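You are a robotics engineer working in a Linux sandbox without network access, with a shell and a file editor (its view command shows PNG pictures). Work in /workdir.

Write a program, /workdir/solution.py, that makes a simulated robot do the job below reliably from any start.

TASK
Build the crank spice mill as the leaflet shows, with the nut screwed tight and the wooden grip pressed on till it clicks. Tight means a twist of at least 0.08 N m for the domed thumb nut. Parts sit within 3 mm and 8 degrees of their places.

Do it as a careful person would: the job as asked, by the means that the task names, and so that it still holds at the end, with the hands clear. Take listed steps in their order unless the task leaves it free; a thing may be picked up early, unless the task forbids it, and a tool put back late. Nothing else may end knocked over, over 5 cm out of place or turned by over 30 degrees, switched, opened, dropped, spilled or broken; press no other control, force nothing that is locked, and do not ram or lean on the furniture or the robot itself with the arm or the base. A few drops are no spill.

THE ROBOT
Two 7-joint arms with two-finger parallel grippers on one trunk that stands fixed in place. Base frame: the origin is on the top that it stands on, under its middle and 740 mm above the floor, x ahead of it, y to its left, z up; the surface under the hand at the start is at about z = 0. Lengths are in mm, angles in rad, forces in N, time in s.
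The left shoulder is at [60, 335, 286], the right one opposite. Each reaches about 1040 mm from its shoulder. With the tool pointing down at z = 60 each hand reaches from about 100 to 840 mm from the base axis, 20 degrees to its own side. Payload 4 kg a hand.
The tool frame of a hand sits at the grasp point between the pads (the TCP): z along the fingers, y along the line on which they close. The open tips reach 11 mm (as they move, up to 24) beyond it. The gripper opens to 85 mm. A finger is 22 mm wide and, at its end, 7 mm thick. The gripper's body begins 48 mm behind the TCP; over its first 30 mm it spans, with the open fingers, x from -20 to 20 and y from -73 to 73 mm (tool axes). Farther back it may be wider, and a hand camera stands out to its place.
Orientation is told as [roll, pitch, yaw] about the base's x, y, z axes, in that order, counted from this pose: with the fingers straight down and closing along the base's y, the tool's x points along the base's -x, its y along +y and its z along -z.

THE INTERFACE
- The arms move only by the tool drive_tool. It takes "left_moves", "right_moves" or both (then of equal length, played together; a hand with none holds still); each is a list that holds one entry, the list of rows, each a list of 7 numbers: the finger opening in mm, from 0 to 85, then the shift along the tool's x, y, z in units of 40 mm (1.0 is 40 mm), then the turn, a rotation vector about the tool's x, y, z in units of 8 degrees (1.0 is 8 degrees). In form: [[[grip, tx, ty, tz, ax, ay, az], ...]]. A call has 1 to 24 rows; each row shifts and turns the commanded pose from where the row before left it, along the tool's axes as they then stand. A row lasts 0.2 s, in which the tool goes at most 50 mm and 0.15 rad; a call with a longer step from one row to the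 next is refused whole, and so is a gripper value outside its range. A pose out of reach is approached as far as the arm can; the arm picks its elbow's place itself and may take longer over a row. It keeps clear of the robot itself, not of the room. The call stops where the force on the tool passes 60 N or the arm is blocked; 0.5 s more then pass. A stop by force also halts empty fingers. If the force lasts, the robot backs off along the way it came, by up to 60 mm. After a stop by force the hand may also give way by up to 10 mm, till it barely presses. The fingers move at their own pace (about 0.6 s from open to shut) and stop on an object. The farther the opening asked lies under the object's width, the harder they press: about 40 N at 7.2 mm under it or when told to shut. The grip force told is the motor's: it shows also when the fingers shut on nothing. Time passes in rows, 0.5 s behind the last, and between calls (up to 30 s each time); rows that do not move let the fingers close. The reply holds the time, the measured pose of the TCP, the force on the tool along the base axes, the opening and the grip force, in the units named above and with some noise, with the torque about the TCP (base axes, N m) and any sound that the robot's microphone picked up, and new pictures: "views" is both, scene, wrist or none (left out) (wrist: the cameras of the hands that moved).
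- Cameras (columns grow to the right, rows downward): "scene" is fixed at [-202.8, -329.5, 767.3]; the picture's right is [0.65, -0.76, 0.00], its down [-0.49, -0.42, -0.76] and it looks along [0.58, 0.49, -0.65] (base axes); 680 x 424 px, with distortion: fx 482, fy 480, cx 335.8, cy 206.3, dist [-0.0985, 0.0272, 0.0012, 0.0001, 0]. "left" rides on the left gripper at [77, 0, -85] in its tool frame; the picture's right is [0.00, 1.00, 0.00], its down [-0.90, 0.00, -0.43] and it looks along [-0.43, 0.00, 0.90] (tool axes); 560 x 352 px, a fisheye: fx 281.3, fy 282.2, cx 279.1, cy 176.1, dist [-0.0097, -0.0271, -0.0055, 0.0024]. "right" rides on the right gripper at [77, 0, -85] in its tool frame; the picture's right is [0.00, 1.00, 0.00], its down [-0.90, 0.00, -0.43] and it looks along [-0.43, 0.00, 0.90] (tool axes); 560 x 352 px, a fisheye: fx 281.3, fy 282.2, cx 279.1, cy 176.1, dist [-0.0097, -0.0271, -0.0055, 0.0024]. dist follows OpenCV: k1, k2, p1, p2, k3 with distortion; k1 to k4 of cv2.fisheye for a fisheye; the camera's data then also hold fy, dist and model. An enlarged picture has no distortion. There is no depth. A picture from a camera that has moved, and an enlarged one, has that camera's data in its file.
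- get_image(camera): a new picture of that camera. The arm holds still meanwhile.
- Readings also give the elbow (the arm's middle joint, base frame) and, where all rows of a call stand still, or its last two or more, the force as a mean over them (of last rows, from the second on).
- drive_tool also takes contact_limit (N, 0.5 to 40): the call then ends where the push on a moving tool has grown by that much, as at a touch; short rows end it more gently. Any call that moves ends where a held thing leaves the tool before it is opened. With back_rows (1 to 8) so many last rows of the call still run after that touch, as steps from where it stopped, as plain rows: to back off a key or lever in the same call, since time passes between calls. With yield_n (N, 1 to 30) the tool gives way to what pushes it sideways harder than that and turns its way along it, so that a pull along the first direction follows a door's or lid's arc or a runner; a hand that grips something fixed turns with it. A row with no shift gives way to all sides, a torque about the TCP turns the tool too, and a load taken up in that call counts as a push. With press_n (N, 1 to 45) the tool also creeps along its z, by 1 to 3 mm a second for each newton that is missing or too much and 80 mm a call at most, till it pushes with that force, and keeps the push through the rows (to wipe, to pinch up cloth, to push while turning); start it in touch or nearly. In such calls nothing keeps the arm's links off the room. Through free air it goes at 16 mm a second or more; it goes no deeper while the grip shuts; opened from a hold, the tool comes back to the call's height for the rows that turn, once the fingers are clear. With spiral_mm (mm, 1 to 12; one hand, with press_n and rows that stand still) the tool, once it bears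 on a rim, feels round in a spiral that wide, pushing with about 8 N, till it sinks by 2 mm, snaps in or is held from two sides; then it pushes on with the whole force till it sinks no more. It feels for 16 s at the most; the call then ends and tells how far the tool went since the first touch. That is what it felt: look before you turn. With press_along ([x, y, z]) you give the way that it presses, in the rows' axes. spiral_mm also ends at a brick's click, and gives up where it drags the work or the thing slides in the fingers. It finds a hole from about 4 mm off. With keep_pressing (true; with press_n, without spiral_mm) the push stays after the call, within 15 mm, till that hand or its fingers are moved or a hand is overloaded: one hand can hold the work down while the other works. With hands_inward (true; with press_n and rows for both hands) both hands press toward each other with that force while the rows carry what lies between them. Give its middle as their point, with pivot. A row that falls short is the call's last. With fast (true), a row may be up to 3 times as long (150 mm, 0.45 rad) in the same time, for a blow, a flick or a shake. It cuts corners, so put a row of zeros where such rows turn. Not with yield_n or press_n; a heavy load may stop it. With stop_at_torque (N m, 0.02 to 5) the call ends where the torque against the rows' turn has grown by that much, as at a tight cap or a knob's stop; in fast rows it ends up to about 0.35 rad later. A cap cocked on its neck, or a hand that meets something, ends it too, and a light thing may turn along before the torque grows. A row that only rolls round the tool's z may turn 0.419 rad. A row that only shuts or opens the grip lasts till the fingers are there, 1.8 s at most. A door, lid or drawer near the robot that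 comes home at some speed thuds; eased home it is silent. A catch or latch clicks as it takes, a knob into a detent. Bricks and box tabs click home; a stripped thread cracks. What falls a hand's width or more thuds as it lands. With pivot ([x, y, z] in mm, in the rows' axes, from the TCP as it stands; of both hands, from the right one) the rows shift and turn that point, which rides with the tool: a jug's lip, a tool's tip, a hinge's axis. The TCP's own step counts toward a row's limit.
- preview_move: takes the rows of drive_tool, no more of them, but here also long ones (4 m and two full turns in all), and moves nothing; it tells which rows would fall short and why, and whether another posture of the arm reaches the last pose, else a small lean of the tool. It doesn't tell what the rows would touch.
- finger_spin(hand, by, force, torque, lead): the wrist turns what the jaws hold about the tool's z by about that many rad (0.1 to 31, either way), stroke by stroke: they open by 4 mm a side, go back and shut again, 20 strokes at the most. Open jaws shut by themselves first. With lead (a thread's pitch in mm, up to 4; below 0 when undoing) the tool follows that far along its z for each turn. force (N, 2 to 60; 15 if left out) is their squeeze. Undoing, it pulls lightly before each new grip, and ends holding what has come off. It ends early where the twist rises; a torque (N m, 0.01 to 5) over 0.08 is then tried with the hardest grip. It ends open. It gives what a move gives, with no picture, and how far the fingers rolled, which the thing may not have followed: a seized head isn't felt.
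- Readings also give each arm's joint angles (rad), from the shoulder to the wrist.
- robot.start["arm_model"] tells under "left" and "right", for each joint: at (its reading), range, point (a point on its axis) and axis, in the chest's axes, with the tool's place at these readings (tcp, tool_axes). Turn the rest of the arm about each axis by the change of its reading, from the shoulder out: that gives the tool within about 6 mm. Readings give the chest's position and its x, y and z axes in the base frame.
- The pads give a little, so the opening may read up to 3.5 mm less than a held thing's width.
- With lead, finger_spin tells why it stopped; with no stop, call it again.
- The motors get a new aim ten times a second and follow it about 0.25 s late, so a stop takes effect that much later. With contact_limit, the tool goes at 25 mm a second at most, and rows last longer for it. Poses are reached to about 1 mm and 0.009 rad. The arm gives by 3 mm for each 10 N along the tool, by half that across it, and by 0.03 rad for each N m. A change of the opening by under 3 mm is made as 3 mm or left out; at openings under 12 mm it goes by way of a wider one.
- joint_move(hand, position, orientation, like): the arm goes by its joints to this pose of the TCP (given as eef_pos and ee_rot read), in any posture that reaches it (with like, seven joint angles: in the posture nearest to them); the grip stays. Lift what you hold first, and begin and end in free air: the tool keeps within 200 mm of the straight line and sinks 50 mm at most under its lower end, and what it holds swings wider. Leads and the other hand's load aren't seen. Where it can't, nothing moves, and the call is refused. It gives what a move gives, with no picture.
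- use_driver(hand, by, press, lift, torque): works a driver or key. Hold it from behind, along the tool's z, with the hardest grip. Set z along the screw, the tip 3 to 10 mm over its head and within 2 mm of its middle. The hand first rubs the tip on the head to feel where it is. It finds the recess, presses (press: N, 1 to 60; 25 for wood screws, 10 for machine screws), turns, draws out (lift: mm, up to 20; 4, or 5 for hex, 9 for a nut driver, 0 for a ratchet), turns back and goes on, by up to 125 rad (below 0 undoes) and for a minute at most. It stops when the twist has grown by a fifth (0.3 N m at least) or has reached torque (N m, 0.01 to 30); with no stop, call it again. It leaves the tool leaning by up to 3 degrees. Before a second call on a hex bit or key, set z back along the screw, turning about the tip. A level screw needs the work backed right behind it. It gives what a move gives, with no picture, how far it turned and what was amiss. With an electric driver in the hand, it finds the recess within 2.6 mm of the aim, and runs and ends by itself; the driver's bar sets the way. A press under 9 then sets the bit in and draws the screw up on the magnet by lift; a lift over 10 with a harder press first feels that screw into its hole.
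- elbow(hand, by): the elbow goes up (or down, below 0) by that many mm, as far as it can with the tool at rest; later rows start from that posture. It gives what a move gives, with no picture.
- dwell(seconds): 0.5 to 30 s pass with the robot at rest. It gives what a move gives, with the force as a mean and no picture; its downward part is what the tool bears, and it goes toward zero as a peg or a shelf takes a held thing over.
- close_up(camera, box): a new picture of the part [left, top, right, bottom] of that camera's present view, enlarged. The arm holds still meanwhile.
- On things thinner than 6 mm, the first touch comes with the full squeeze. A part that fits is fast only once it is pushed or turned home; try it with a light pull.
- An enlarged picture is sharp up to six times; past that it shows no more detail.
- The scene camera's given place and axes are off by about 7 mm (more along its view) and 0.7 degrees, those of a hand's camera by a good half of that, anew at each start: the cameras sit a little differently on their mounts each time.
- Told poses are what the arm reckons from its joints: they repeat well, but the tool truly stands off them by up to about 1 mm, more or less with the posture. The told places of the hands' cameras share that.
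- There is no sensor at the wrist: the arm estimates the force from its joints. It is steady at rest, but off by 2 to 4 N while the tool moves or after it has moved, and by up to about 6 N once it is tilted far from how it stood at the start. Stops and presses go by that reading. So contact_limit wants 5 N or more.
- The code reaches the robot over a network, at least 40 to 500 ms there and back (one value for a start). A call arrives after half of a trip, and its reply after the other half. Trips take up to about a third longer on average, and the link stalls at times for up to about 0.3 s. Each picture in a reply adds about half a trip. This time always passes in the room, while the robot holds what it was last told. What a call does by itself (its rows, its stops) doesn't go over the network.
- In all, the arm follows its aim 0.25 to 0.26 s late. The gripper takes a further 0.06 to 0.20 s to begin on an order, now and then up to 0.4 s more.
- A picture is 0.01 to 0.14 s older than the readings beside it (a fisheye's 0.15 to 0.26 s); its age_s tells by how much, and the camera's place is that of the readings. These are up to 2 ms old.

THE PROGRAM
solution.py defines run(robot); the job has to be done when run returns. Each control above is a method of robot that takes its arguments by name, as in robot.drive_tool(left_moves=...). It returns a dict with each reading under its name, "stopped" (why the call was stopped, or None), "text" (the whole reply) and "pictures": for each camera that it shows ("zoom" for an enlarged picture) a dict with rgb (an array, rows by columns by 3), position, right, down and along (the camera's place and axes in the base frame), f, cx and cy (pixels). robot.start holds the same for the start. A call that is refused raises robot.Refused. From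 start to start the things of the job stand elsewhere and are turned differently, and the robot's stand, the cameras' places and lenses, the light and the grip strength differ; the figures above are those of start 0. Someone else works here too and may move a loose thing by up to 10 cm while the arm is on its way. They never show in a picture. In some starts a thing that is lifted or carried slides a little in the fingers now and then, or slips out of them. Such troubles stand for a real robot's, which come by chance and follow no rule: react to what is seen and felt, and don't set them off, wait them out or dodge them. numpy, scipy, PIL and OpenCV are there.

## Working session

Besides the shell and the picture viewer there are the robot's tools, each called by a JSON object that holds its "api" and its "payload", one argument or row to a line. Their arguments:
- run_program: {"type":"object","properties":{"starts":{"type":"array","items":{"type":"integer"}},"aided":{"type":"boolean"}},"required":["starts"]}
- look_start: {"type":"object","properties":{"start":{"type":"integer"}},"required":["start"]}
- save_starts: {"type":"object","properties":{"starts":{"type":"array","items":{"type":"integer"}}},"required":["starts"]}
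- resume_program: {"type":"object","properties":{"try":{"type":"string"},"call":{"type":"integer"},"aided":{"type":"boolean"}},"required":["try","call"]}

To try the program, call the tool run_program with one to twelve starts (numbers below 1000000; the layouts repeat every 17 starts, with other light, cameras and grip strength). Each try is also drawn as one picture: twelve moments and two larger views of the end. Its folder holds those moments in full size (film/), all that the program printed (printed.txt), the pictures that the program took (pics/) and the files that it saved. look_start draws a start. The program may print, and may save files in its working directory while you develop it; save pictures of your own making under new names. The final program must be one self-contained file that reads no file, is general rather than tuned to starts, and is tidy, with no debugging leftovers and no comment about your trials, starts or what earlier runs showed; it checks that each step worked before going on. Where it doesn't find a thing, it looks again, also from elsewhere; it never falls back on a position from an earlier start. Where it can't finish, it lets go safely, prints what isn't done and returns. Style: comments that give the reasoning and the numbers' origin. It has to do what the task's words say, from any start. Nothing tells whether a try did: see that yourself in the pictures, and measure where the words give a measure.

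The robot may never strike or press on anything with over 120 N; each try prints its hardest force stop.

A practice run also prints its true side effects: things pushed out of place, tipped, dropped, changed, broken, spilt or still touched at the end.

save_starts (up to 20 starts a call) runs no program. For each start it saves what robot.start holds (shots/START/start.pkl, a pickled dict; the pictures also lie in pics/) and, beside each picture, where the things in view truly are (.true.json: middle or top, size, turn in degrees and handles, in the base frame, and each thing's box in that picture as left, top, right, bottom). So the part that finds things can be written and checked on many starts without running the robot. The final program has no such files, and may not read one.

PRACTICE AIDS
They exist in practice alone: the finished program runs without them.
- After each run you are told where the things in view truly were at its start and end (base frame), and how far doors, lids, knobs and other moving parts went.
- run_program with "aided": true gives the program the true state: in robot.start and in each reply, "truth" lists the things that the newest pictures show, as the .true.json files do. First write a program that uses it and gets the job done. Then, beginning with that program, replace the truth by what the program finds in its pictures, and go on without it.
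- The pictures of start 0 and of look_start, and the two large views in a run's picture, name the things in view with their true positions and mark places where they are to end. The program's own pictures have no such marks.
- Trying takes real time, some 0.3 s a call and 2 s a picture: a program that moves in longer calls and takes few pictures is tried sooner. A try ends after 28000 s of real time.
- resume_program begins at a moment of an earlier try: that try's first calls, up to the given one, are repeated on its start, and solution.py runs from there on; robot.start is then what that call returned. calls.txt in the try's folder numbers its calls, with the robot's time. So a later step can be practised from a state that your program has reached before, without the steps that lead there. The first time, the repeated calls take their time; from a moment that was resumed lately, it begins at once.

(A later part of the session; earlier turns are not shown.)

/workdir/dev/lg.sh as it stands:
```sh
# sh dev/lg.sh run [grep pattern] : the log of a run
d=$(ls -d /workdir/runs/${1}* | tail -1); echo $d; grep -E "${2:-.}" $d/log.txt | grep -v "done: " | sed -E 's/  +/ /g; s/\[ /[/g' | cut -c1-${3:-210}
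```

{"api": "run_program", "payload": {
  "starts": [1,2,3,4,5,6,7,8,9,10,11,12],
  "aided": true
}}

```text
start 1: the program ran to its end; ended at 1279 s after 603 calls; force stops 0; side effects: none; picture: runs/027_start1/film.png
truly, at the start (base frame, mm): mill body middle [353.0, -101.0, 43.0], turned 40.0 degrees; grounds drawer middle [254.0, 119.0, 24.0], turned -98.0 degrees; ring burr middle [266.0, 237.0, 19.0], turned -159.0 degrees; burr spindle middle [433.0, 96.0, 78.0], turned -98.0 degrees; brass hopper middle [377.0, 204.0, 29.0], turned -98.0 degrees; hopper cover middle [240.0, -328.0, 17.0], turned -86.0 degrees; spacer collar middle [343.0, -296.0, 10.0], turned -86.0 degrees; setting ring middle [347.0, -351.0, 9.0], turned -86.0 degrees; crank arm middle [448.0, -293.0, 20.0], turned -96.0 degrees; domed thumb nut middle [351.0, -408.0, 14.0], turned -86.0 degrees; crank grip middle [222.0, -413.0, 21.0], turned 115.0 degrees; crank tray middle [322.0, -352.0, 7.0], turned -86.0 degrees; leaflet middle [640.0, -129.0, 133.0], turned -88.0 degrees; burr tray middle [340.0, 158.0, 8.0], turned -98.0 degrees
truly, at the end (base frame, mm): mill body middle [361.0, -101.0, 43.0], turned -90.0 degrees; grounds drawer middle [341.0, -100.0, 32.0], turned -90.0 degrees; ring burr middle [361.0, -101.0, 83.0], turned 126.0 degrees; burr spindle middle [362.0, -102.0, 125.0], turned -1.0 degrees; brass hopper middle [361.0, -101.0, 111.0], turned -96.0 degrees; hopper cover middle [362.0, -102.0, 143.0], turned 8.0 degrees; spacer collar middle [362.0, -102.0, 162.0], turned 12.0 degrees; setting ring middle [362.0, -102.0, 174.0], turned 0.0 degrees; crank arm middle [362.0, -141.0, 187.0], turned -90.0 degrees; domed thumb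 nut middle [362.0, -102.0, 197.0], turned -113.0 degrees; crank grip middle [362.0, -182.0, 194.0], turned 19.0 degrees; burr tray middle [340.0, 158.0, 8.0], turned -98.0 degrees; crank tray middle [322.0, -352.0, 7.0], turned -86.0 degrees
the mill is built

start 2: the program ran to its end; ended at 738 s after 392 calls; force stops 0; side effects: none; picture: runs/027_start2/film.png
truly, at the start (base frame, mm): mill body middle [370.0, -104.0, 43.0], turned -83.0 degrees; grounds drawer middle [287.0, 122.0, 24.0], turned -179.0 degrees; ring burr middle [149.0, 154.0, 15.0], turned -180.0 degrees; burr spindle middle [476.0, 80.0, 78.0], turned -90.0 degrees; brass hopper middle [406.0, 180.0, 29.0], turned -90.0 degrees; hopper cover middle [274.0, -316.0, 18.0], turned -88.0 degrees; spacer collar middle [401.0, -280.0, 10.0], turned -90.0 degrees; setting ring middle [401.0, -335.0, 9.0], turned -90.0 degrees; crank arm middle [511.0, -448.0, 12.0], turned 2.0 degrees; domed thumb nut middle [401.0, -393.0, 14.0], turned -90.0 degrees; crank grip middle [193.0, -397.0, 17.0], turned 105.0 degrees; crank tray middle [376.0, -335.0, 7.0], turned -90.0 degrees; leaflet middle [642.0, -111.0, 133.0], turned -91.0 degrees; burr tray middle [376.0, 130.0, 8.0], turned -90.0 degrees
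truly, at the end (base frame, mm): mill body middle [370.0, -104.0, 43.0], turned -83.0 degrees; grounds drawer middle [350.0, -106.0, 32.0], turned -83.0 degrees; burr spindle middle [370.0, -105.0, 125.0], turned -150.0 degrees; brass hopper middle [370.0, -104.0, 111.0], turned -180.0 degrees; hopper cover middle [370.0, -105.0, 143.0], turned 33.0 degrees; spacer collar middle [370.0, -105.0, 162.0], turned -150.0 degrees; setting ring middle [370.0, -105.0, 173.0], turned -150.0 degrees; crank arm middle [511.0, -448.0, 12.0], turned 2.0 degrees; domed thumb nut middle [401.0, -393.0, 14.0], turned -90.0 degrees; crank grip middle [193.0, -397.0, 17.0], turned 105.0 degrees; burr tray middle [376.0, 130.0, 8.0], turned -90.0 degrees; crank tray middle [376.0, -335.0, 7.0], turned -90.0 degrees
trouble: no hand can get at the crank
trouble: no hand can get at the crank
trouble: no hand can get at the crank
trouble: no hand can get at the crank
trouble: no hand can get at the crank
not done: put the crank on; screw the nut tight; press the grip on; point the crank

start 3: the program ran to its end; ended at 1215 s after 570 calls; force stops 0; side effects: none; picture: runs/027_start3/film.png
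truly, at the start (base frame, mm): mill body middle [440.0, -131.0, 43.0], turned -73.0 degrees; grounds drawer middle [251.0, 50.0, 24.0], turned -93.0 degrees; ring burr middle [247.0, 155.0, 19.0], turned -93.0 degrees; burr spindle middle [431.0, 39.0, 78.0], turned -93.0 degrees; brass hopper middle [367.0, 143.0, 29.0], turned -93.0 degrees; hopper cover middle [305.0, -312.0, 17.0], turned -36.0 degrees; spacer collar middle [401.0, -280.0, 10.0], turned -90.0 degrees; setting ring middle [401.0, -335.0, 9.0], turned -90.0 degrees; crank arm middle [489.0, -314.0, 25.0], turned -84.0 degrees; domed thumb nut middle [401.0, -393.0, 14.0], turned -90.0 degrees; crank grip middle [207.0, -342.0, 17.0], turned -165.0 degrees; crank tray middle [376.0, -335.0, 7.0], turned -90.0 degrees; leaflet middle [636.0, -110.0, 133.0], turned -90.0 degrees; burr tray middle [334.0, 95.0, 8.0], turned -93.0 degrees
truly, at the end (base frame, mm): mill body middle [443.0, -131.0, 43.0], turned -89.0 degrees; grounds drawer middle [423.0, -132.0, 32.0], turned -89.0 degrees; ring burr middle [442.0, -132.0, 83.0], turned -168.0 degrees; burr spindle middle [442.0, -131.0, 125.0], turned 91.0 degrees; brass hopper middle [442.0, -131.0, 111.0], turned 116.0 degrees; hopper cover middle [442.0, -131.0, 143.0], turned -51.0 degrees; spacer collar middle [442.0, -131.0, 163.0], turned -171.0 degrees; setting ring middle [442.0, -131.0, 174.0], turned -121.0 degrees; crank arm middle [443.0, -171.0, 187.0], turned -89.0 degrees; domed thumb nut middle [442.0, -131.0, 197.0], turned 39.0 degrees; crank grip middle [444.0, -211.0, 194.0], turned -22.0 degrees; burr tray middle [334.0, 95.0, 8.0], turned -93.0 degrees; crank tray middle [376.0, -335.0, 7.0], turned -90.0 degrees
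trouble: the left hand fell 6 mm and 0.01 rad short (out of reach)
trouble: the left hand fell 261 mm and 0.42 rad short (out of reach)
trouble: the left hand fell 164 mm and 0.00 rad short (out of reach)
the mill is built

start 4: the program ran to its end; ended at 136 s after 65 calls; force stops 0; side effects: none; picture: runs/027_start4/film.png
truly, at the start (base frame, mm): mill body middle [319.0, 72.0, 43.0], turned 83.0 degrees; grounds drawer middle [258.0, 306.0, 24.0], turned -96.0 degrees; ring burr middle [225.0, 426.0, 19.0], turned 105.0 degrees; burr spindle middle [436.0, 286.0, 78.0], turned -96.0 degrees; brass hopper middle [378.0, 393.0, 29.0], turned -96.0 degrees; hopper cover middle [289.0, -94.0, 17.0], turned 61.0 degrees; spacer collar middle [401.0, -80.0, 10.0], turned -90.0 degrees; setting ring middle [401.0, -135.0, 9.0], turned -90.0 degrees; crank arm middle [473.0, -144.0, 16.0], turned 0.0 degrees; domed thumb nut middle [401.0, -193.0, 14.0], turned -90.0 degrees; crank grip middle [141.0, -203.0, 17.0], turned 6.0 degrees; crank tray middle [376.0, -135.0, 7.0], turned -90.0 degrees; burr tray middle [342.0, 347.0, 8.0], turned -96.0 degrees; leaflet middle [636.0, 90.0, 133.0], turned -90.0 degrees
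truly, at the end (base frame, mm): mill body middle [319.0, 72.0, 43.0], turned 83.0 degrees; grounds drawer middle [258.0, 306.0, 24.0], turned -96.0 degrees; ring burr middle [225.0, 426.0, 19.0], turned 105.0 degrees; burr spindle middle [436.0, 286.0, 78.0], turned -96.0 degrees; brass hopper middle [378.0, 393.0, 29.0], turned -96.0 degrees; hopper cover middle [289.0, -94.0, 17.0], turned 61.0 degrees; spacer collar middle [401.0, -80.0, 10.0], turned -90.0 degrees; setting ring middle [401.0, -135.0, 9.0], turned -90.0 degrees; crank arm middle [473.0, -144.0, 16.0], turned 0.0 degrees; domed thumb nut middle [401.0, -193.0, 14.0], turned -90.0 degrees; crank grip middle [141.0, -203.0, 17.0], turned 6.0 degrees; crank tray middle [376.0, -135.0, 7.0], turned -90.0 degrees; burr tray middle [342.0, 347.0, 8.0], turned -96.0 degrees
trouble: the right hand has no free way
trouble: the right hand has no free way
trouble: the right hand has no free way
trouble: the right hand has no free way
trouble: the right hand has no free way
trouble: the right hand has no free way
trouble: the right hand has no free way
trouble: the right hand has no free way
trouble: the right hand has no free way
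trouble: the right hand has no free way
not done: stand the body ready; slide the drawer in; put the ring burr on; put the spindle on; put the hopper

start 5: the program ran to its end; ended at 1354 s after 679 calls; force stops 0; side effects: none; picture: runs/027_start5/film.png
truly, at the start (base frame, mm): mill body middle [291.0, 194.0, 43.0], turned -159.0 degrees; grounds drawer middle [196.0, 380.0, 24.0], turned -90.0 degrees; ring burr middle [4.0, 473.0, 15.0], turned 4.0 degrees; burr spindle middle [376.0, 380.0, 78.0], turned -90.0 degrees; brass hopper middle [306.0, 480.0, 29.0], turned -90.0 degrees; hopper cover middle [196.0, -5.0, 17.0], turned -90.0 degrees; spacer collar middle [301.0, 20.0, 10.0], turned -90.0 degrees; setting ring middle [301.0, -35.0, 9.0], turned -90.0 degrees; crank arm middle [233.0, 80.0, 14.0], turned 178.0 degrees; domed thumb nut middle [301.0, -93.0, 14.0], turned -90.0 degrees; crank grip middle [108.0, 6.0, 17.0], turned 131.0 degrees; crank tray middle [276.0, -35.0, 7.0], turned -90.0 degrees; leaflet middle [542.0, 194.0, 133.0], turned -91.0 degrees; burr tray middle [276.0, 430.0, 8.0], turned -90.0 degrees; leaflet middle [534.0, 210.0, 793.0], turned -90.0 degrees
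truly, at the end (base frame, mm): mill body middle [330.0, 191.0, 43.0], turned -89.0 degrees; grounds drawer middle [311.0, 190.0, 32.0], turned -89.0 degrees; burr spindle middle [329.0, 191.0, 125.0], turned -30.0 degrees; brass hopper middle [329.0, 191.0, 111.0], turned 105.0 degrees; hopper cover middle [329.0, 191.0, 143.0], turned -150.0 degrees; setting ring middle [328.0, 191.0, 173.0], turned -150.0 degrees; crank arm middle [233.0, 86.0, 8.0], turned 179.0 degrees; domed thumb nut middle [300.0, -84.0, 14.0], turned -91.0 degrees; crank grip middle [108.0, 6.0, 17.0], turned 131.0 degrees; burr tray middle [276.0, 430.0, 8.0], turned -90.0 degrees; crank tray middle [275.0, -26.0, 7.0], turned -91.0 degrees
trouble: the left hand fell 191 mm and 1.49 rad short (stopped (left hand): the arm was blocked (hand on somet
trouble: the body's mouth doesn't face the robot
trouble: the ring burr catches 16.6 mm over its seat
trouble: the jaws shut to 12.0 mm on the crank
trouble: the jaws shut to 12.0 mm on the crank
trouble: the jaws shut to 12.0 mm on the crank
trouble: the jaws shut to 12.0 mm on the crank
trouble: the right hand fell 5 mm and 0.01 rad short (out of reach)
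not done: put the crank on; screw the nut tight; press the grip on; point the crank

start 6: the program ran to its end; ended at 1377 s after 586 calls; force stops 0; side effects: none; picture: runs/027_start6/film.png
truly, at the start (base frame, mm): mill body middle [407.0, -102.0, 43.0], turned -171.0 degrees; grounds drawer middle [296.0, 80.0, 24.0], turned -90.0 degrees; ring burr middle [168.0, 134.0, 15.0], turned 50.0 degrees; burr spindle middle [476.0, 80.0, 78.0], turned -90.0 degrees; brass hopper middle [406.0, 180.0, 29.0], turned -90.0 degrees; hopper cover middle [255.0, -307.0, 17.0], turned -19.0 degrees; spacer collar middle [375.0, -305.0, 10.0], turned -91.0 degrees; setting ring middle [373.0, -360.0, 9.0], turned -91.0 degrees; crank arm middle [464.0, -432.0, 24.0], turned -147.0 degrees; domed thumb nut middle [372.0, -418.0, 14.0], turned -91.0 degrees; crank grip middle [232.0, -423.0, 21.0], turned 135.0 degrees; crank tray middle [348.0, -359.0, 7.0], turned -91.0 degrees; leaflet middle [646.0, -122.0, 133.0], turned -91.0 degrees; burr tray middle [376.0, 130.0, 8.0], turned -90.0 degrees
truly, at the end (base frame, mm): mill body middle [406.0, -101.0, 43.0], turned -89.0 degrees; grounds drawer middle [386.0, -101.0, 32.0], turned -89.0 degrees; burr spindle middle [407.0, -102.0, 125.0], turned 0.0 degrees; brass hopper middle [406.0, -102.0, 111.0], turned -89.0 degrees; hopper cover middle [406.0, -102.0, 143.0], turned -50.0 degrees; spacer collar middle [407.0, -103.0, 162.0], turned -171.0 degrees; setting ring middle [407.0, -103.0, 174.0], turned -90.0 degrees; crank arm middle [408.0, -142.0, 187.0], turned -90.0 degrees; domed thumb nut middle [407.0, -103.0, 198.0], turned 35.0 degrees; crank grip middle [408.0, -183.0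, 193.0], turned 124.0 degrees; crank tray middle [348.0, -359.0, 7.0], turned -91.0 degrees; burr tray middle [376.0, 130.0, 8.0], turned -90.0 degrees
the mill is built

start 7: the program ran to its end; ended at 399 s after 201 calls; force stops 0; side effects: none; picture: runs/027_start7/film.png
truly, at the start (base frame, mm): mill body middle [397.0, 95.0, 43.0], turned -125.0 degrees; grounds drawer middle [296.0, 332.0, 24.0], turned 176.0 degrees; ring burr middle [168.0, 340.0, 15.0], turned -129.0 degrees; burr spindle middle [476.0, 280.0, 78.0], turned -90.0 degrees; brass hopper middle [406.0, 380.0, 29.0], turned -90.0 degrees; hopper cover middle [296.0, -105.0, 17.0], turned -90.0 degrees; spacer collar middle [401.0, -80.0, 10.0], turned -90.0 degrees; setting ring middle [401.0, -135.0, 9.0], turned -90.0 degrees; crank arm middle [404.0, -51.0, 20.0], turned -169.0 degrees; domed thumb nut middle [401.0, -193.0, 14.0], turned -90.0 degrees; crank grip middle [142.0, -188.0, 17.0], turned -144.0 degrees; burr tray middle [376.0, 330.0, 8.0], turned -90.0 degrees; leaflet middle [645.0, 96.0, 133.0], turned -89.0 degrees; crank tray middle [376.0, -135.0, 7.0], turned -90.0 degrees
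truly, at the end (base frame, mm): mill body middle [401.0, 96.0, 43.0], turned -90.0 degrees; grounds drawer middle [381.0, 96.0, 32.0], turned -90.0 degrees; ring burr middle [168.0, 340.0, 15.0], turned -129.0 degrees; burr spindle middle [476.0, 280.0, 78.0], turned -90.0 degrees; brass hopper middle [406.0, 380.0, 29.0], turned -90.0 degrees; hopper cover middle [296.0, -105.0, 17.0], turned -90.0 degrees; spacer collar middle [401.0, -80.0, 10.0], turned -90.0 degrees; setting ring middle [401.0, -135.0, 9.0], turned -90.0 degrees; crank arm middle [404.0, -51.0, 20.0], turned -169.0 degrees; domed thumb nut middle [401.0, -193.0, 14.0], turned -90.0 degrees; crank grip middle [142.0, -188.0, 17.0], turned -144.0 degrees; burr tray middle [376.0, 330.0, 8.0], turned -90.0 degrees; crank tray middle [376.0, -135.0, 7.0], turned -90.0 degrees
trouble: the right hand fell 116 mm and 0.00 rad short (out of reach)
trouble: the right hand fell 125 mm and 0.01 rad short (out of reach)
trouble: the right hand fell 109 mm and 0.00 rad short (out of reach)
trouble: the right hand fell 114 mm and 0.00 rad short (out of reach)
trouble: the right hand fell 117 mm and 0.01 rad short (out of reach)
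not done: put the ring burr on; put the spindle on; put the hopper on; put the cover on; put the collar on; pu

start 8: the program ran to its end; ended at 118 s after 65 calls; force stops 0; side effects: none; picture: runs/027_start8/film.png
truly, at the start (base frame, mm): mill body middle [345.0, 169.0, 43.0], turned 67.0 degrees; grounds drawer middle [296.0, 380.0, 24.0], turned -90.0 degrees; ring burr middle [186.0, 423.0, 15.0], turned -162.0 degrees; burr spindle middle [476.0, 380.0, 78.0], turned -90.0 degrees; brass hopper middle [406.0, 480.0, 29.0], turned -90.0 degrees; hopper cover middle [296.0, -5.0, 17.0], turned -90.0 degrees; spacer collar middle [401.0, 20.0, 10.0], turned -90.0 degrees; setting ring middle [401.0, -35.0, 9.0], turned -90.0 degrees; crank arm middle [495.0, -104.0, 24.0], turned -117.0 degrees; domed thumb nut middle [401.0, -93.0, 14.0], turned -90.0 degrees; crank grip middle [187.0, -123.0, 17.0], turned 171.0 degrees; crank tray middle [376.0, -35.0, 7.0], turned -90.0 degrees; burr tray middle [376.0, 430.0, 8.0], turned -90.0 degrees; leaflet middle [644.0, 204.0, 133.0], turned -90.0 degrees
truly, at the end (base frame, mm): mill body middle [345.0, 169.0, 43.0], turned 67.0 degrees; grounds drawer middle [296.0, 380.0, 24.0], turned -90.0 degrees; ring burr middle [186.0, 423.0, 15.0], turned -162.0 degrees; burr spindle middle [476.0, 380.0, 78.0], turned -90.0 degrees; brass hopper middle [406.0, 480.0, 29.0], turned -90.0 degrees; hopper cover middle [296.0, -5.0, 17.0], turned -90.0 degrees; spacer collar middle [401.0, 20.0, 10.0], turned -90.0 degrees; setting ring middle [401.0, -35.0, 9.0], turned -90.0 degrees; crank arm middle [495.0, -104.0, 24.0], turned -117.0 degrees; domed thumb nut middle [401.0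, -93.0, 14.0], turned -90.0 degrees; crank grip middle [187.0, -123.0, 17.0], turned 171.0 degrees; crank tray middle [376.0, -35.0, 7.0], turned -90.0 degrees; burr tray middle [376.0, 430.0, 8.0], turned -90.0 degrees
trouble: the right hand has no free way
trouble: the right hand has no free way
trouble: the right hand has no free way
trouble: the right hand has no free way
trouble: the right hand has no free way
trouble: the right hand has no free way
trouble: the right hand has no free way
trouble: the right hand has no free way
trouble: the right hand has no free way
trouble: the right hand has no free way
not done: stand the body ready; slide the drawer in; put the ring burr on; put the spindle on; put the hopper

start 9: the program ran to its end; ended at 559 s after 274 calls; force stops 0; side effects: none; picture: runs/027_start9/film.png
truly, at the start (base frame, mm): mill body middle [376.0, -83.0, 43.0], turned -9.0 degrees; grounds drawer middle [296.0, 80.0, 24.0], turned -90.0 degrees; ring burr middle [134.0, 54.0, 15.0], turned 151.0 degrees; burr spindle middle [476.0, 80.0, 78.0], turned -90.0 degrees; brass hopper middle [406.0, 180.0, 29.0], turned -90.0 degrees; hopper cover middle [257.0, -305.0, 17.0], turned -89.0 degrees; spacer collar middle [362.0, -278.0, 10.0], turned -89.0 degrees; setting ring middle [363.0, -333.0, 9.0], turned -89.0 degrees; crank arm middle [499.0, -380.0, 22.0], turned 10.0 degrees; domed thumb nut middle [364.0, -391.0, 14.0], turned -89.0 degrees; crank grip middle [249.0, -408.0, 21.0], turned -79.0 degrees; leaflet middle [636.0, -110.0, 133.0], turned -90.0 degrees; crank tray middle [338.0, -334.0, 7.0], turned -89.0 degrees; burr tray middle [376.0, 130.0, 8.0], turned -90.0 degrees
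truly, at the end (base frame, mm): mill body middle [383.0, -82.0, 43.0], turned -90.0 degrees; grounds drawer middle [363.0, -82.0, 32.0], turned -90.0 degrees; ring burr middle [382.0, -82.0, 83.0], turned 90.0 degrees; burr spindle middle [382.0, -82.0, 125.0], turned -135.0 degrees; brass hopper middle [382.0, -81.0, 111.0], turned -134.0 degrees; hopper cover middle [257.0, -305.0, 17.0], turned -89.0 degrees; spacer collar middle [362.0, -278.0, 10.0], turned -89.0 degrees; setting ring middle [363.0, -333.0, 9.0], turned -89.0 degrees; crank arm middle [499.0, -380.0, 22.0], turned 10.0 degrees; domed thumb nut middle [364.0, -391.0, 14.0], turned -89.0 degrees; crank grip middle [249.0, -408.0, 21.0], turned -79.0 degrees; crank tray middle [338.0, -334.0, 7.0], turned -89.0 degrees; burr tray middle [376.0, 130.0, 8.0], turned -90.0 degrees
trouble: the left hand fell 116 mm and 0.00 rad short (out of reach)
trouble: the left hand fell 116 mm and 0.00 rad short (out of reach)
trouble: the left hand fell 116 mm and 0.00 rad short (out of reach)
trouble: the left hand fell 116 mm and 0.01 rad short (out of reach)
trouble: the left hand fell 116 mm and 0.01 rad short (out of reach)
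not done: put the cover on; put the collar on; put the setting ring on; put the crank on; screw the nut tight;

start 10: the program ran to its end; ended at 1317 s after 599 calls; force stops 0; side effects: none; picture: runs/027_start10/film.png
truly, at the start (base frame, mm): mill body middle [411.0, -142.0, 43.0], turned 25.0 degrees; grounds drawer middle [269.0, 60.0, 24.0], turned -81.0 degrees; ring burr middle [229.0, 147.0, 19.0], turned -157.0 degrees; burr spindle middle [446.0, 88.0, 78.0], turned -81.0 degrees; brass hopper middle [361.0, 176.0, 29.0], turned -81.0 degrees; hopper cover middle [292.0, -306.0, 17.0], turned -17.0 degrees; spacer collar middle [383.0, -298.0, 10.0], turned -88.0 degrees; setting ring middle [385.0, -353.0, 9.0], turned -88.0 degrees; crank arm middle [508.0, -421.0, 24.0], turned -38.0 degrees; domed thumb nut middle [386.0, -411.0, 14.0], turned -88.0 degrees; crank grip middle [237.0, -404.0, 21.0], turned 21.0 degrees; crank tray middle [360.0, -354.0, 7.0], turned -88.0 degrees; leaflet middle [632.0, -129.0, 133.0], turned -92.0 degrees; burr tray middle [340.0, 122.0, 8.0], turned -81.0 degrees
truly, at the end (base frame, mm): mill body middle [413.0, -141.0, 43.0], turned -88.0 degrees; grounds drawer middle [394.0, -142.0, 32.0], turned -88.0 degrees; ring burr middle [413.0, -141.0, 83.0], turned 129.0 degrees; burr spindle middle [414.0, -141.0, 125.0], turned 90.0 degrees; brass hopper middle [413.0, -141.0, 111.0], turned -98.0 degrees; hopper cover middle [414.0, -141.0, 143.0], turned 88.0 degrees; setting ring middle [414.0, -141.0, 174.0], turned -116.0 degrees; crank arm middle [415.0, -181.0, 187.0], turned -89.0 degrees; domed thumb nut middle [414.0, -142.0, 197.0], turned 86.0 degrees; crank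 grip middle [415.0, -221.0, 194.0], turned 179.0 degrees; burr tray middle [340.0, 122.0, 8.0], turned -81.0 degrees; crank tray middle [360.0, -354.0, 7.0], turned -88.0 degrees
the mill is built

start 11: the program ran to its end; ended at 281 s after 137 calls; force stops 0; side effects: none; picture: runs/027_start11/film.png
truly, at the start (base frame, mm): mill body middle [371.0, 91.0, 43.0], turned 79.0 degrees; grounds drawer middle [196.0, 282.0, 24.0], turned -97.0 degrees; ring burr middle [199.0, 387.0, 19.0], turned -97.0 degrees; burr spindle middle [375.0, 260.0, 78.0], turned -97.0 degrees; brass hopper middle [318.0, 367.0, 29.0], turned -97.0 degrees; hopper cover middle [234.0, -135.0, 17.0], turned -166.0 degrees; spacer collar middle [351.0, -130.0, 10.0], turned -90.0 degrees; setting ring middle [351.0, -185.0, 9.0], turned -90.0 degrees; crank arm middle [366.0, -70.0, 12.0], turned -5.0 degrees; domed thumb nut middle [351.0, -243.0, 14.0], turned -90.0 degrees; crank grip middle [156.0, -237.0, 17.0], turned 105.0 degrees; burr tray middle [282.0, 321.0, 8.0], turned -97.0 degrees; leaflet middle [586.0, 40.0, 133.0], turned -90.0 degrees; crank tray middle [326.0, -185.0, 7.0], turned -90.0 degrees
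truly, at the end (base frame, mm): mill body middle [371.0, 91.0, 43.0], turned -90.0 degrees; grounds drawer middle [196.0, 282.0, 24.0], turned -97.0 degrees; ring burr middle [199.0, 387.0, 19.0], turned -97.0 degrees; burr spindle middle [375.0, 260.0, 78.0], turned -97.0 degrees; brass hopper middle [318.0, 367.0, 29.0], turned -97.0 degrees; hopper cover middle [234.0, -135.0, 17.0], turned -166.0 degrees; spacer collar middle [351.0, -130.0, 10.0], turned -90.0 degrees; setting ring middle [351.0, -185.0, 9.0], turned -90.0 degrees; crank arm middle [366.0, -70.0, 12.0], turned -5.0 degrees; domed thumb nut middle [351.0, -243.0, 14.0], turned -90.0 degrees; crank grip middle [156.0, -237.0, 17.0], turned 105.0 degrees; crank tray middle [326.0, -185.0, 7.0], turned -90.0 degrees; burr tray middle [282.0, 321.0, 8.0], turned -97.0 degrees
trouble: the right hand has no free way
trouble: the right hand has no free way
trouble: the right hand has no free way
trouble: the right hand has no free way
trouble: the right hand has no free way
not done: slide the drawer in; put the ring burr on; put the spindle on; put the hopper on; put the cover on;

start 12: the program ran to its end; ended at 1075 s after 507 calls; force stops 0; side effects: none; picture: runs/027_start12/film.png
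truly, at the start (base frame, mm): mill body middle [330.0, 255.0, 43.0], turned 19.0 degrees; grounds drawer middle [236.0, 423.0, 24.0], turned -85.0 degrees; ring burr middle [203.0, 562.0, 19.0], turned 19.0 degrees; burr spindle middle [415.0, 440.0, 78.0], turned -85.0 degrees; brass hopper middle [336.0, 533.0, 29.0], turned -85.0 degrees; hopper cover middle [236.0, 68.0, 18.0], turned -119.0 degrees; spacer collar middle [351.0, 70.0, 10.0], turned -90.0 degrees; setting ring middle [351.0, 15.0, 9.0], turned -90.0 degrees; crank arm middle [364.0, 130.0, 12.0], turned 176.0 degrees; domed thumb nut middle [351.0, -43.0, 14.0], turned -90.0 degrees; crank grip middle [249.0, -61.0, 21.0], turned 171.0 degrees; crank tray middle [326.0, 15.0, 7.0], turned -90.0 degrees; burr tray middle [310.0, 480.0, 8.0], turned -85.0 degrees; leaflet middle [590.0, 204.0, 133.0], turned -90.0 degrees
truly, at the end (base frame, mm): mill body middle [389.0, 258.0, 43.0], turned -89.0 degrees; grounds drawer middle [369.0, 257.0, 32.0], turned -89.0 degrees; ring burr middle [389.0, 258.0, 83.0], turned -89.0 degrees; burr spindle middle [389.0, 258.0, 125.0], turned -15.0 degrees; brass hopper middle [389.0, 258.0, 111.0], turned 170.0 degrees; hopper cover middle [390.0, 258.0, 143.0], turned 31.0 degrees; spacer collar middle [389.0, 258.0, 162.0], turned 30.0 degrees; setting ring middle [389.0, 258.0, 173.0], turned -75.0 degrees; crank arm middle [364.0, 130.0, 12.0], turned 176.0 degrees; domed thumb nut middle [351.0, -43.0, 14.0], turned -90.0 degrees; crank grip middle [249.0, -61.0, 21.0], turned 171.0 degrees; crank tray middle [326.0, 15.0, 7.0], turned -90.0 degrees; burr tray middle [310.0, 480.0, 8.0], turned -85.0 degrees
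the body is not where it was
trouble: the drawer doesn't show in the body
the drawer is not where it was
trouble: no hand can get at the crank
trouble: no hand can get at the crank
trouble: no hand can get at the crank
trouble: no hand can get at the crank
trouble: no hand can get at the crank
not done: put the crank on; screw the nut tight; press the grip on; point the crank
```

```bash
cd /workdir; for s in 4 8 11; do sh dev/lg.sh 027_start$s . 260 | grep -v '^\[[0-9]* v[0-9]* [0-9]*s\] mount' | awk 'NR<=24' | cut -c1-250; done
```

```text
/workdir/runs/027_start4
[0 v0 0s] STEP 0 real 0s
[65 v32 135s] body [319.5 71.8 0. ][0. 0. 83.2]
[65 v32 135s] leaflet [540.4 217.2 0. ][0. 0. -90.2]
[65 v32 135s] burr tray [343.8 349. 0. ][0. 0. -96.]
[65 v32 135s] crank tray [375.7 -134.3 0. ][0. 0. -90.]
[65 v32 135s] drawer [228.5 310.1 4. ][0. 0. -96.4]
[65 v32 135s] hopper [379. 394.8 4. ][0. 0. 0.]
[65 v32 135s] cover [289.5 -93.8 4. ][0. 0. 0.]
[65 v32 135s] spindle [437.4 286.7 5. ][0. 0. 0.]
[65 v32 135s] ring burr [225.6 427.2 4. ][0. 0. 0.]
[65 v32 135s] crank [435.3 -143.2 3.5][-1. -0.9 -0.1]
[65 v32 135s] setting ring [401.8 -134.1 4. ][0. 0. 0.]
[65 v32 135s] nut [401.6 -192.3 4. ][0. 0. 0.]
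[65 v32 135s] grip [140.8 -201.8 0. ][0. 0. 0.]
[65 v32 135s] collar [401.7 -78.8 4. ][0. 0. 0.]
[65 v32 135s] STEP 1 real 279s
[65 v32 135s] trouble: the right hand has no free way
[65 v32 135s] at cross < park < travel < look < inspect < locate < stand_body < attempt [('left', '[398.8 549.4 249.9][180. 0.1 32.9]', 85.2), ('right', '[370.1 -332.6 250.2][179.9 0.1 -0.3]', 85.2)]
[65 v32 135s] trouble: the right hand has no free way
[65 v32 135s] at cross < park < travel < look < inspect < locate < stand_body < attempt [('left', '[398.8 549.4 249.9][180. 0.1 32.9]', 85.2), ('right', '[370.1 -332.6 250.2][179.9 0.1 -0.3]', 85.2)]
[65 v32 135s] trouble: the right hand has no free way
[65 v32 135s] at cross < park < travel < look < inspect < locate < stand_body < attempt [('left', '[398.8 549.4 249.9][180. 0.1 32.9]', 85.2), ('right', '[370.1 -332.6 250.2][179.9 0.1 -0.3]', 85.2)]
[65 v32 135s] trouble: the right hand has no free way
/workdir/runs/027_start8
[0 v0 0s] STEP 0 real 0s
[65 v32 118s] body [345.7 168.7 0. ][0. 0. 67.3]
[65 v32 118s] leaflet [549.8 330.9 0. ][0. 0. -90.2]
[65 v32 118s] burr tray [377.4 430.7 -0. ][0. 0. -90.1]
[65 v32 118s] crank tray [376.9 -35. 0. ][0. 0. -90.1]
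[65 v32 118s] drawer [266.4 381.1 4. ][0. 0. -90.1]
[65 v32 118s] hopper [406.7 481.3 4. ][0. 0. 0.]
[65 v32 118s] cover [296.2 -5.1 4. ][0. 0. 0.]
[65 v32 118s] spindle [476.8 380.6 5. ][0. 0. 0.]
[65 v32 118s] ring burr [186.2 424.5 0. ][0. 0. 0.]
[65 v32 118s] crank [515.4 -71.5 8.5][27.2 -1. -117.4]
[65 v32 118s] setting ring [402. -35.2 4. ][0. 0. 0.]
[65 v32 118s] nut [402. -93. 4.][0. 0. 0.]
[65 v32 118s] grip [187.2 -122. 0. ][0. 0. 0.]
[65 v32 118s] collar [402. 19.8 4. ][0. 0. 0.]
[65 v32 118s] STEP 1 real 259s
[65 v32 118s] trouble: the right hand has no free way
[65 v32 118s] at cross < park < travel < look < inspect < locate < stand_body < attempt [('left', '[398.7 650.4 250. ][-179.9 0.1 43.2]', 85.2), ('right', '[370.4 -232.9 250. ][180. 0.2 17.5]', 85.2)]
[65 v32 118s] trouble: the right hand has no free way
[65 v32 118s] at cross < park < travel < look < inspect < locate < stand_body < attempt [('left', '[398.7 650.4 250. ][-179.9 0.1 43.2]', 85.2), ('right', '[370.4 -232.9 250. ][180. 0.2 17.5]', 85.2)]
[65 v32 118s] trouble: the right hand has no free way
[65 v32 118s] at cross < park < travel < look < inspect < locate < stand_body < attempt [('left', '[398.7 650.4 250. ][-179.9 0.1 43.2]', 85.2), ('right', '[370.4 -232.9 250. ][180. 0.2 17.5]', 85.2)]
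[65 v32 118s] trouble: the right hand has no free way
/workdir/runs/027_start11
[0 v0 0s] STEP 0 real 0s
[64 v32 110s] body [370.9 91.3 0. ][0. 0. 79.]
[64 v32 110s] leaflet [489.3 39.4 0. ][0. 0. -90.2]
[64 v32 110s] burr tray [285.1 325. -0. ][0. 0. -97.1]
[64 v32 110s] crank tray [326.8 -183.4 0. ][0. 0. -90.3]
[64 v32 110s] drawer [167. 286.3 4. ][0. 0. -97.2]
[64 v32 110s] hopper [318.8 369.2 4. ][0. 0. 0.]
[64 v32 110s] cover [233.6 -133.9 4. ][0. 0. 0.]
[64 v32 110s] spindle [375.9 259.6 5. ][0. 0. 0.]
[64 v32 110s] ring burr [199.3 388.1 4. ][0. 0. 0.]
[64 v32 110s] setting ring [351.7 -184.2 4. ][0. 0. 0.]
[64 v32 110s] nut [351.4 -242.8 4. ][0. 0. 0.]
[64 v32 110s] grip [155.5 -235.7 0. ][0. 0. 0.]
[64 v32 110s] collar [351.1 -129.9 4. ][0. 0. 0.]
[64 v32 110s] STEP 1 real 263s
[70 v34 146s] inspect left body True [0.5 0.46] [371.2 91.7 0. ][0. 0. 78.9] TRUE d[-0.2 -0.7 -0. ] yaw 79 tilt 0
[74 v35 156s] mouth False [371.2 91.7 0. ][0. 0. -101.1]
[76 v36 161s] mouth False [371.2 91.7 0. ][0. 0. -11.1]
[79 v37 170s] mouth False [371.2 91.7 0. ][0. 0. 168.9]
[79 v37 170s] site [370. 91.7 0. ][0. 0. -90.] []
[79 v37 170s] grasp body left cost 0.0 [336.2 98.5 89. ][180. 0. 78.9] open 54 strain 0.0
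[93 v39 186s] held body w 33.3 [0.56] [372.3 91.9 0.1][0.1 -0.8 78.9] J [-1.1 0.5 -0.5 2.1 0.4 0.6 1.7] TRUE d[-0.4 0.8 0.9] yaw 79 tilt 0
[95 v39 196s] release body [371.4 91.4 -0.5][0.5 -0.1 -89.4]
```

```bash
cd /workdir; grep -h SHORT runs/027_start{3,5,7,9}/log.txt | sed -E 's/  +/ /g' | awk '!s[substr($0,20,40)]++' | cut -c1-620 | head -12
```

```text
[486 v105 1055s] SHORT left [-1.2 1. 0.4 1. -0.4 1.2 -0. ] model [-1.3 1. 0. 1. -0. 1.2 -0.2] goal [ 207.7 -285.6 91.2][180. 0. -90.] [-1.3 1. 0. 1. 0. 1.2 -0.2] time: 1055.1 | left joints allow a turn about the tool's z of: [3.316, -3.665]
[510 v109 1094s] SHORT left [-1.3 1.1 0.2 0.7 -0.2 1.4 1.4] model [-1.4 1.1 0. 0.7 -0. 1.3 1.4] goal [ 334.3 -178.4 245.2][-180. -0.1 -24.2] [-1.1 0.7 0. 1.1 -0. 1.4 0.7] time: 1094.4 | left hand out of reach, approached as far as the arm can: row 1 (row 1: the arm would meet the other arm; short by 4.0 mm and 0.0 rad) | left joints allow a turn about the tool's z of: [2.793, -1.745]
[512 v109 1098s] SHORT left [-0.9 0.9 0.3 1.3 -0.3 1. 0.9] model [-1.1 0.8 0. 1.3 0. 1. 0.6] goal [ 334.2 -178.1 250. ][180. -0.1 -24.2] [-1.1 0.7 0. 1. -0. 1.4 0.7] time: 1097.8 | left joints allow a turn about the tool's z of: [4.363, -2.967]
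[3 v0 9s] SHORT left [-0.3 0. -0.7 1.7 -0.2 1.3 -1. ] model [ 0.3 0. 0. 1.6 -0.3 1.3 -0.9] goal [400. 669.8 250. ][180. 0. 45.] [0.8 0.5 0. 1.5 0. 1.2 0. ] time: 9.1 | the left wrist leant on something, up to 43 N | hardest press of base, trunk or arm so far: 40 N | stops so far: 1 | stopped (left hand): the arm was blocked (hand on something outside); the commanded pose is now the measured one
[676 v155 1347s] SHORT right [ 1. 0.6 -0.2 1.6 0.1 1.1 -0.1] model [ 1.1 0.6 0. 1.6 -0. 1.1 -0. ] goal [249.2 75.9 133. ][180. 8.3 62. ] [ 1.1 0.6 0. 1.6 -0. 1.1 -0. ] time: 1346.8 | right joints allow a turn about the tool's z of: [3.84, -4.014] | hardest press of base, trunk or arm so far: 40 N | stops so far: 1
[188 v56 366s] SHORT right [ 1.4 1.1 0.5 0.3 -0.4 1.7 -1.4] model [ 1.3 1.1 0. 0.3 -0. 1.7 -1.5] goal [221. 334.6 105.7][180. 0. -7.5] [ 1.3 1.1 0. 0.7 -0. 1.4 -1.5] time: 366.5 | right hand out of reach, approached as far as the arm can: row 14 (row 14: the arm would meet the other arm; short by 29.0 mm and 0.0 rad) | right joints allow a turn about the tool's z of: [1.571, -1.222]
[190 v56 371s] SHORT right [ 1.4 1.1 0.8 0.2 -0.7 1.8 -1.4] model [ 1.3 1.1 0. 0.2 0. 1.8 -1.5] goal [221. 334.6 105.7][180. 0. -7.5] [ 1.3 1.1 0. 0.7 -0. 1.4 -1.5] time: 371.4 | right hand out of reach, approached as far as the arm can: row 3 (row 3: the arm would meet the other arm; short by 10.0 mm and 0.0 rad) | right joints allow a turn about the tool's z of: [1.745, -4.363]
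[192 v56 376s] SHORT right [ 1.5 1.1 0.8 0.4 -0.7 1.8 -1.3] model [ 1.3 1.1 0. 0.4 -0. 1.7 -1.5] goal [221. 334.6 105.7][180. 0. -7.5] [ 1.3 1.1 0. 0.7 -0. 1.4 -1.5] time: 376.3 | right hand out of reach, approached as far as the arm can: row 4 (row 4: the arm would meet the other arm; short by 23.0 mm and 0.0 rad) | right joints allow a turn about the tool's z of: [0.349, 0.0]
[194 v56 381s] SHORT right [ 1.5 1.1 0.9 0.4 -0.8 1.8 -1.3] model [ 1.3 1.1 0. 0.3 -0. 1.7 -1.5] goal [221. 334.6 105.7][180. 0. -7.5] [ 1.3 1.1 0. 0.7 -0. 1.4 -1.5] time: 381.3 | right hand out of reach, approached as far as the arm can: row 4 (row 4: the arm would meet the other arm; short by 26.0 mm and 0.0 rad) | right joints allow a turn about the tool's z of: [1.745, -4.363]
[196 v56 386s] SHORT right [ 1.5 1.2 1.2 0.3 -1.1 1.8 -1.3] model [ 1.3 1.1 0. 0.3 0. 1.8 -1.5] goal [221. 334.6 105.7][180. 0. -7.5] [ 1.3 1.1 0. 0.7 -0. 1.4 -1.5] time: 386.4 | right hand out of reach, approached as far as the arm can: row 4 (row 4: the arm would meet the other arm; short by 29.0 mm and 0.0 rad) | right joints allow a turn about the tool's z of: [1.745, -4.363]
[268 v71 545s] SHORT left [-1.3 0.9 0.2 0.7 -0.2 1.6 1.1] model [-1.3 0.9 0. 0.7 -0. 1.6 1.1] goal [ 213.2 -293.5 124.8][180. 0. -15.] [-1.3 1. 0. 0.9 0. 1.3 1.1] time: 545.0 | left hand out of reach, approached as far as the arm can: row 13 (row 13: the arm would meet the other arm; short by 21.0 mm and 0.0 rad) | left joints allow a turn about the tool's z of: [4.363, -2.094]
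```

```bash
cd /workdir; sh dev/lg.sh 027_start5 'trouble|inspect|site|mouth|grasp|held|release|entry|check|seek|STEP' 170 | awk 'NR<=400' | grep -vE 'hopper|cover|collar|setting' | cut -c1-170 | head -75
```

```text
/workdir/runs/027_start5
[0 v0 0s] STEP 0 real 0s
[3 v0 9s] trouble: the left hand fell 191 mm and 1.49 rad short (stopped (left hand): the arm was blocked (hand on something outside); the commanded pose is now the measu
[69 v32 115s] STEP 1 real 259s
[75 v34 151s] inspect left body True [0.6 0.52] [289.9 193.4 0. ][0. 0. 20.9] TRUE d[1.1 0.6 0. ] yaw -159 tilt 0
[78 v35 158s] mouth False [289.9 193.4 0. ][0. 0. -69.1]
[82 v36 170s] mouth False [289.9 193.4 0. ][0. 0. -159.1]
[86 v37 182s] mouth False [289.9 193.4 0. ][0. 0. 20.9]
[86 v37 182s] site [330. 193.4 0. ][0. 0. -90.] []
[86 v37 182s] grasp body right cost 0.0 [277.2 226.7 89. ][180. 0. 20.9] open 54 strain 0.0
[99 v39 204s] held body w 33.2 [0.55] [290.1 191.9 0.1][0.1 0.2 111.1] J [1.2 0.9 -0. 1.2 0. 1. -0.8] TRUE d[0.8 -0.1 0.1] yaw -159 tilt 0
[101 v39 215s] release body [328.7 191. 0.2][0.1 -0.3 -89.6]
[110 v41 236s] inspect left body True [0.57 0.57] [328.7 190.3 0. ][0. 0. -90.5] TRUE d[1.3 0.7 0. ] yaw -1 tilt 0
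[113 v42 243s] mouth False [328.7 190.3 0. ][0. 0. -90.5]
[113 v42 243s] trouble: the body's mouth doesn't face the robot
[119 v44 254s] inspect left body True [0.57 0.58] [328.7 190.3 0. ][0. 0. -90.5] TRUE d[1.3 0.7 -0. ] yaw -1 tilt 0
[122 v45 262s] mouth False [328.7 190.3 0. ][0. 0. -90.5]
[124 v46 266s] mouth True [328.7 190.3 0. ][0. 0. -0.5]
[124 v46 266s] site [330. 190.3 0. ][0. 0. -90.] []
[124 v46 266s] grasp body left cost 0.0 [364.3 190. 89. ][180. 0. 89.5] open 54 strain 0.0
[137 v48 286s] held body w 33.2 [0.58] [327.1 188.7 -0.5][-0.8 0.2 -0.4] J [-0.6 0.4 -0.3 2.2 0.2 0.6 1.8] TRUE d[0.3 1.2 -0. ] yaw 0 tilt 0
[139 v48 293s] release body [330.9 189.7 -1. ][0.1 -0.4 -89.5]
[146 v50 303s] inspect left body True [0.55 0.56] [329.3 190. 0. ][0. 0. -89.3] TRUE d[0.7 1. -0. ] yaw -89 tilt 0
[149 v51 310s] mouth True [329.3 190. 0. ][0. 0. -89.3]
[149 v51 310s] site [329.3 190. 0. ][0. 0. -89.3] []
[149 v51 310s] STEP 2 real 438s
[154 v53 321s] inspect left drawer True [0.57 0.57] [165.4 379.2 4. ][0. 0. -89.9] TRUE d[-20.1 0.7 0.6] yaw -90 tilt 0
[154 v53 321s] grasp drawer left cost 0.65 [209. 379.3 29.4][180. 37.2 0.1] open 85.0 strain 0.0
[165 v55 334s] held drawer w 78.0 [0.6] [165.6 378.9 3.9][-0. -0.8 -89.8] J [0.2 0.8 0. 2.2 -0.1 0.8 -0. ] TRUE d[0.1 0.7 0.2] yaw -90 tilt 0
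[169 v56 352s] check drawer 0.42 SLID [-0.4 -0. 0.8][-0.3 0.7 -0.2] TRUE d[0.1 0.4 -6. ] yaw -179 tilt 3
[171 v56 356s] release drawer [181.2 189.3 7.8][-0.1 0.3 -179.6]
[182 v58 377s] inspect right drawer True [0.71 0.59] [180.4 190.5 0. ][0. 0. -179.3] TRUE d[0.9 24.7 0.6] yaw -179 tilt 0
[182 v58 377s] grasp drawer right cost 0.0 [180.6 176.5 21.5][180. 0. 90.7] open 85.0 strain 0.0
[194 v60 391s] held drawer w 78.0 [0.54] [181.6 189.1 -1. ][1. 0.3 -179.2] J [1.3 0.8 -0. 1.6 0. 0.7 0.2] TRUE d[0.2 0.4 0.6] yaw -179 tilt 0
[198 v61 400s] check drawer 0.59 SLID [0.3 -0.1 0.6][1. -0.5 -0.2] TRUE d[0.6 0.2 -1.5] yaw -89 tilt 0
[206 v61 412s] release drawer [236.3 188.8 12.9][0.4 -0.2 -88.9]
[216 v63 433s] inspect left body True [0.6 0.57] [329.3 189.8 0. ][0. 0. -89.2] TRUE d[0.7 1.2 -0. ] yaw -89 tilt 0
[242 v66 490s] inspect left body True [0.58 0.6 ] [329.9 190.2 0. ][0. 0. -89.3] TRUE d[1.1 0.8 -0. ] yaw -89 tilt 0
[245 v67 498s] STEP 3 real 622s
[251 v69 517s] inspect left ring burr True [0.65 0.62] [5.2 473.6 0. ][0. 0. 0.] TRUE d[-1.2 -0.6 0. ] yaw 4 tilt 0
[251 v69 517s] grasp ring burr left cost 0.65 [3.7 479. 43.3][180. 37.2 105. ] open 67 strain 0.0
[260 v71 530s] held ring burr w 50.8 [0.68] [4.8 473.9 -0.5][-0.2 -0.1 -0. ] J [1.7 0.7 -0.3 2.2 0.2 0.9 -0.3] TRUE d[-0.6 -2.4 0.1] yaw 4 tilt 0
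[265 v72 541s] check ring burr 0.51 TRUE d[-1.4 1.3 -0.4] yaw -102 tilt 0
[266 v73 541s] entry [0.57] [330.2 189.7 0. ][0. 0. -89.3] TRUE d[0.8 1.3 -0. ] yaw -89 tilt 0
[276 v73 554s] trouble: the ring burr catches 16.6 mm over its seat
[279 v74 558s] check ring burr 0.69 SLID [0.2 -2.4 -0.1][-7.3 -1.1 -0.1] TRUE d[-1.6 1.4 -0.3] yaw -105 tilt 7
[280 v75 558s] entry [0.46] [330.3 190.4 0. ][0. 0. -89.3] TRUE d[0.7 0.6 -0. ] yaw -89 tilt 0
[287 v75 570s] release ring burr [330.5 190.1 68.8][0.1 0.1 -104.7]
[289 v75 572s] STEP 4 real 695s
[297 v78 584s] inspect left spindle True [0.63] [376.6 379.5 5. ][0. 0. -2.] TRUE d[-0.6 0.5 -0.3] yaw -90 tilt 0
[297 v78 584s] grasp spindle left cost 0.0 [376.6 379.5 155.6][-180. 0. -92.] open 20.9 strain 0.0
[311 v80 600s] held spindle w 6.0 [0.67] [376.8 380. 3.8][-0.1 -0.1 -1.8] J [0.5 0.3 0.4 2.1 -0.1 0.8 -1.6] TRUE d[-0.7 0.7 -0.5] yaw -91 tilt 0
[314 v81 606s] check spindle 0.59 TRUE d[0.3 1. -0.8] yaw -29 tilt 1
[315 v82 606s] entry [0.64] [329.2 189.8 0. ][0. 0. -89.3] TRUE d[0.8 1.2 -0. ] yaw -89 tilt 0
[328 v82 624s] release spindle [329.6 189.4 51.9][0.1 0.1 59.7]
[330 v82 627s] STEP 5 real 743s
[351 v88 665s] entry [0.49] [329. 190.2 0. ][0. 0. -89.4] TRUE d[1. 0.8 -0. ] yaw -89 tilt 0
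[366 v88 688s] STEP 6 real 806s
[386 v94 718s] entry [0.65] [329.8 190. 51. ][0. 0. 60.5] TRUE d[0.2 1. 0.7] yaw -30 tilt 0
[407 v94 748s] STEP 7 real 892s
[427 v100 799s] entry [0.69] [328.2 190.6 51. ][0. 0. 61.1] TRUE d[0.8 0.4 0.7] yaw -30 tilt 1
[442 v100 823s] STEP 8 real 985s
[465 v106 860s] entry [0.75] [328.5 190.3 51. ][0. 0. 59.6] TRUE d[0.5 0.7 0.7] yaw -30 tilt 0
[480 v106 881s] STEP 9 real 1052s
[480 v106 881s] seek crank
[495 v113 922s] inspect left crank False [0.12 0.15 0.17] [133.2 535.4 8.1][-25.7 12.9 -100.8] TRUE d[109.6 -414.8 -6.3] yaw 178 tilt 45
[507 v118 954s] inspect left crank False [0.13 0.18 0.14] [214. 548.4 3.2][-65. -5.1 -177.7] TRUE d[56.3 -456. 2.4] yaw 178 tilt 45
[521 v123 985s] inspect left crank False [0.27 0.16 0.23] [413.6 796.5 -10.8][73.2 -10.9 1.6] TRUE d[-215.4 -705.7 15.6] yaw 178 tilt 45
[528 v126 998s] inspect left crank False [0.21 0.16 0.21] [392. 792. -6.3][-8.3 -0.6 179.9] TRUE d[-124. -706.5 2.3] yaw 178 tilt 45
[542 v131 1040s] inspect left crank False [0.41 0.23 0.24] [289.3 72.6 1.1][-8.2 2.2 178.2] TRUE d[-20.5 1.8 -0.1] yaw 178 tilt 45
[553 v136 1069s] inspect left crank True [0.6 0.55 0.65] [270.9 69.8 6.3][46.5 1.5 178. ] TRUE d[-0.3 -0.4 4.6] yaw 178 tilt 45
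[566 v139 1106s] inspect right crank True [0.58 0.54 0.54] [271. 70.2 6.6][47.1 1.7 178. ] TRUE d[1.3 -1.8 -3.6] yaw 178 tilt 45
[566 v139 1106s] grasp crank right cost 0.95 [264.8 72.7 31.1][180. 27.5 178. ] open 32.8 strain 0.0
[584 v140 1142s] trouble: the jaws shut to 12.0 mm on the crank
[584 v140 1142s] at grasp < pick < fetch < put_on < stack < attempt [('left', '[404.1 671.7 250.6][-179.8 -0.1 44.8]', 85.2), ('right', '[252.6 72. 54.3][-180. 27.3 178.1
```

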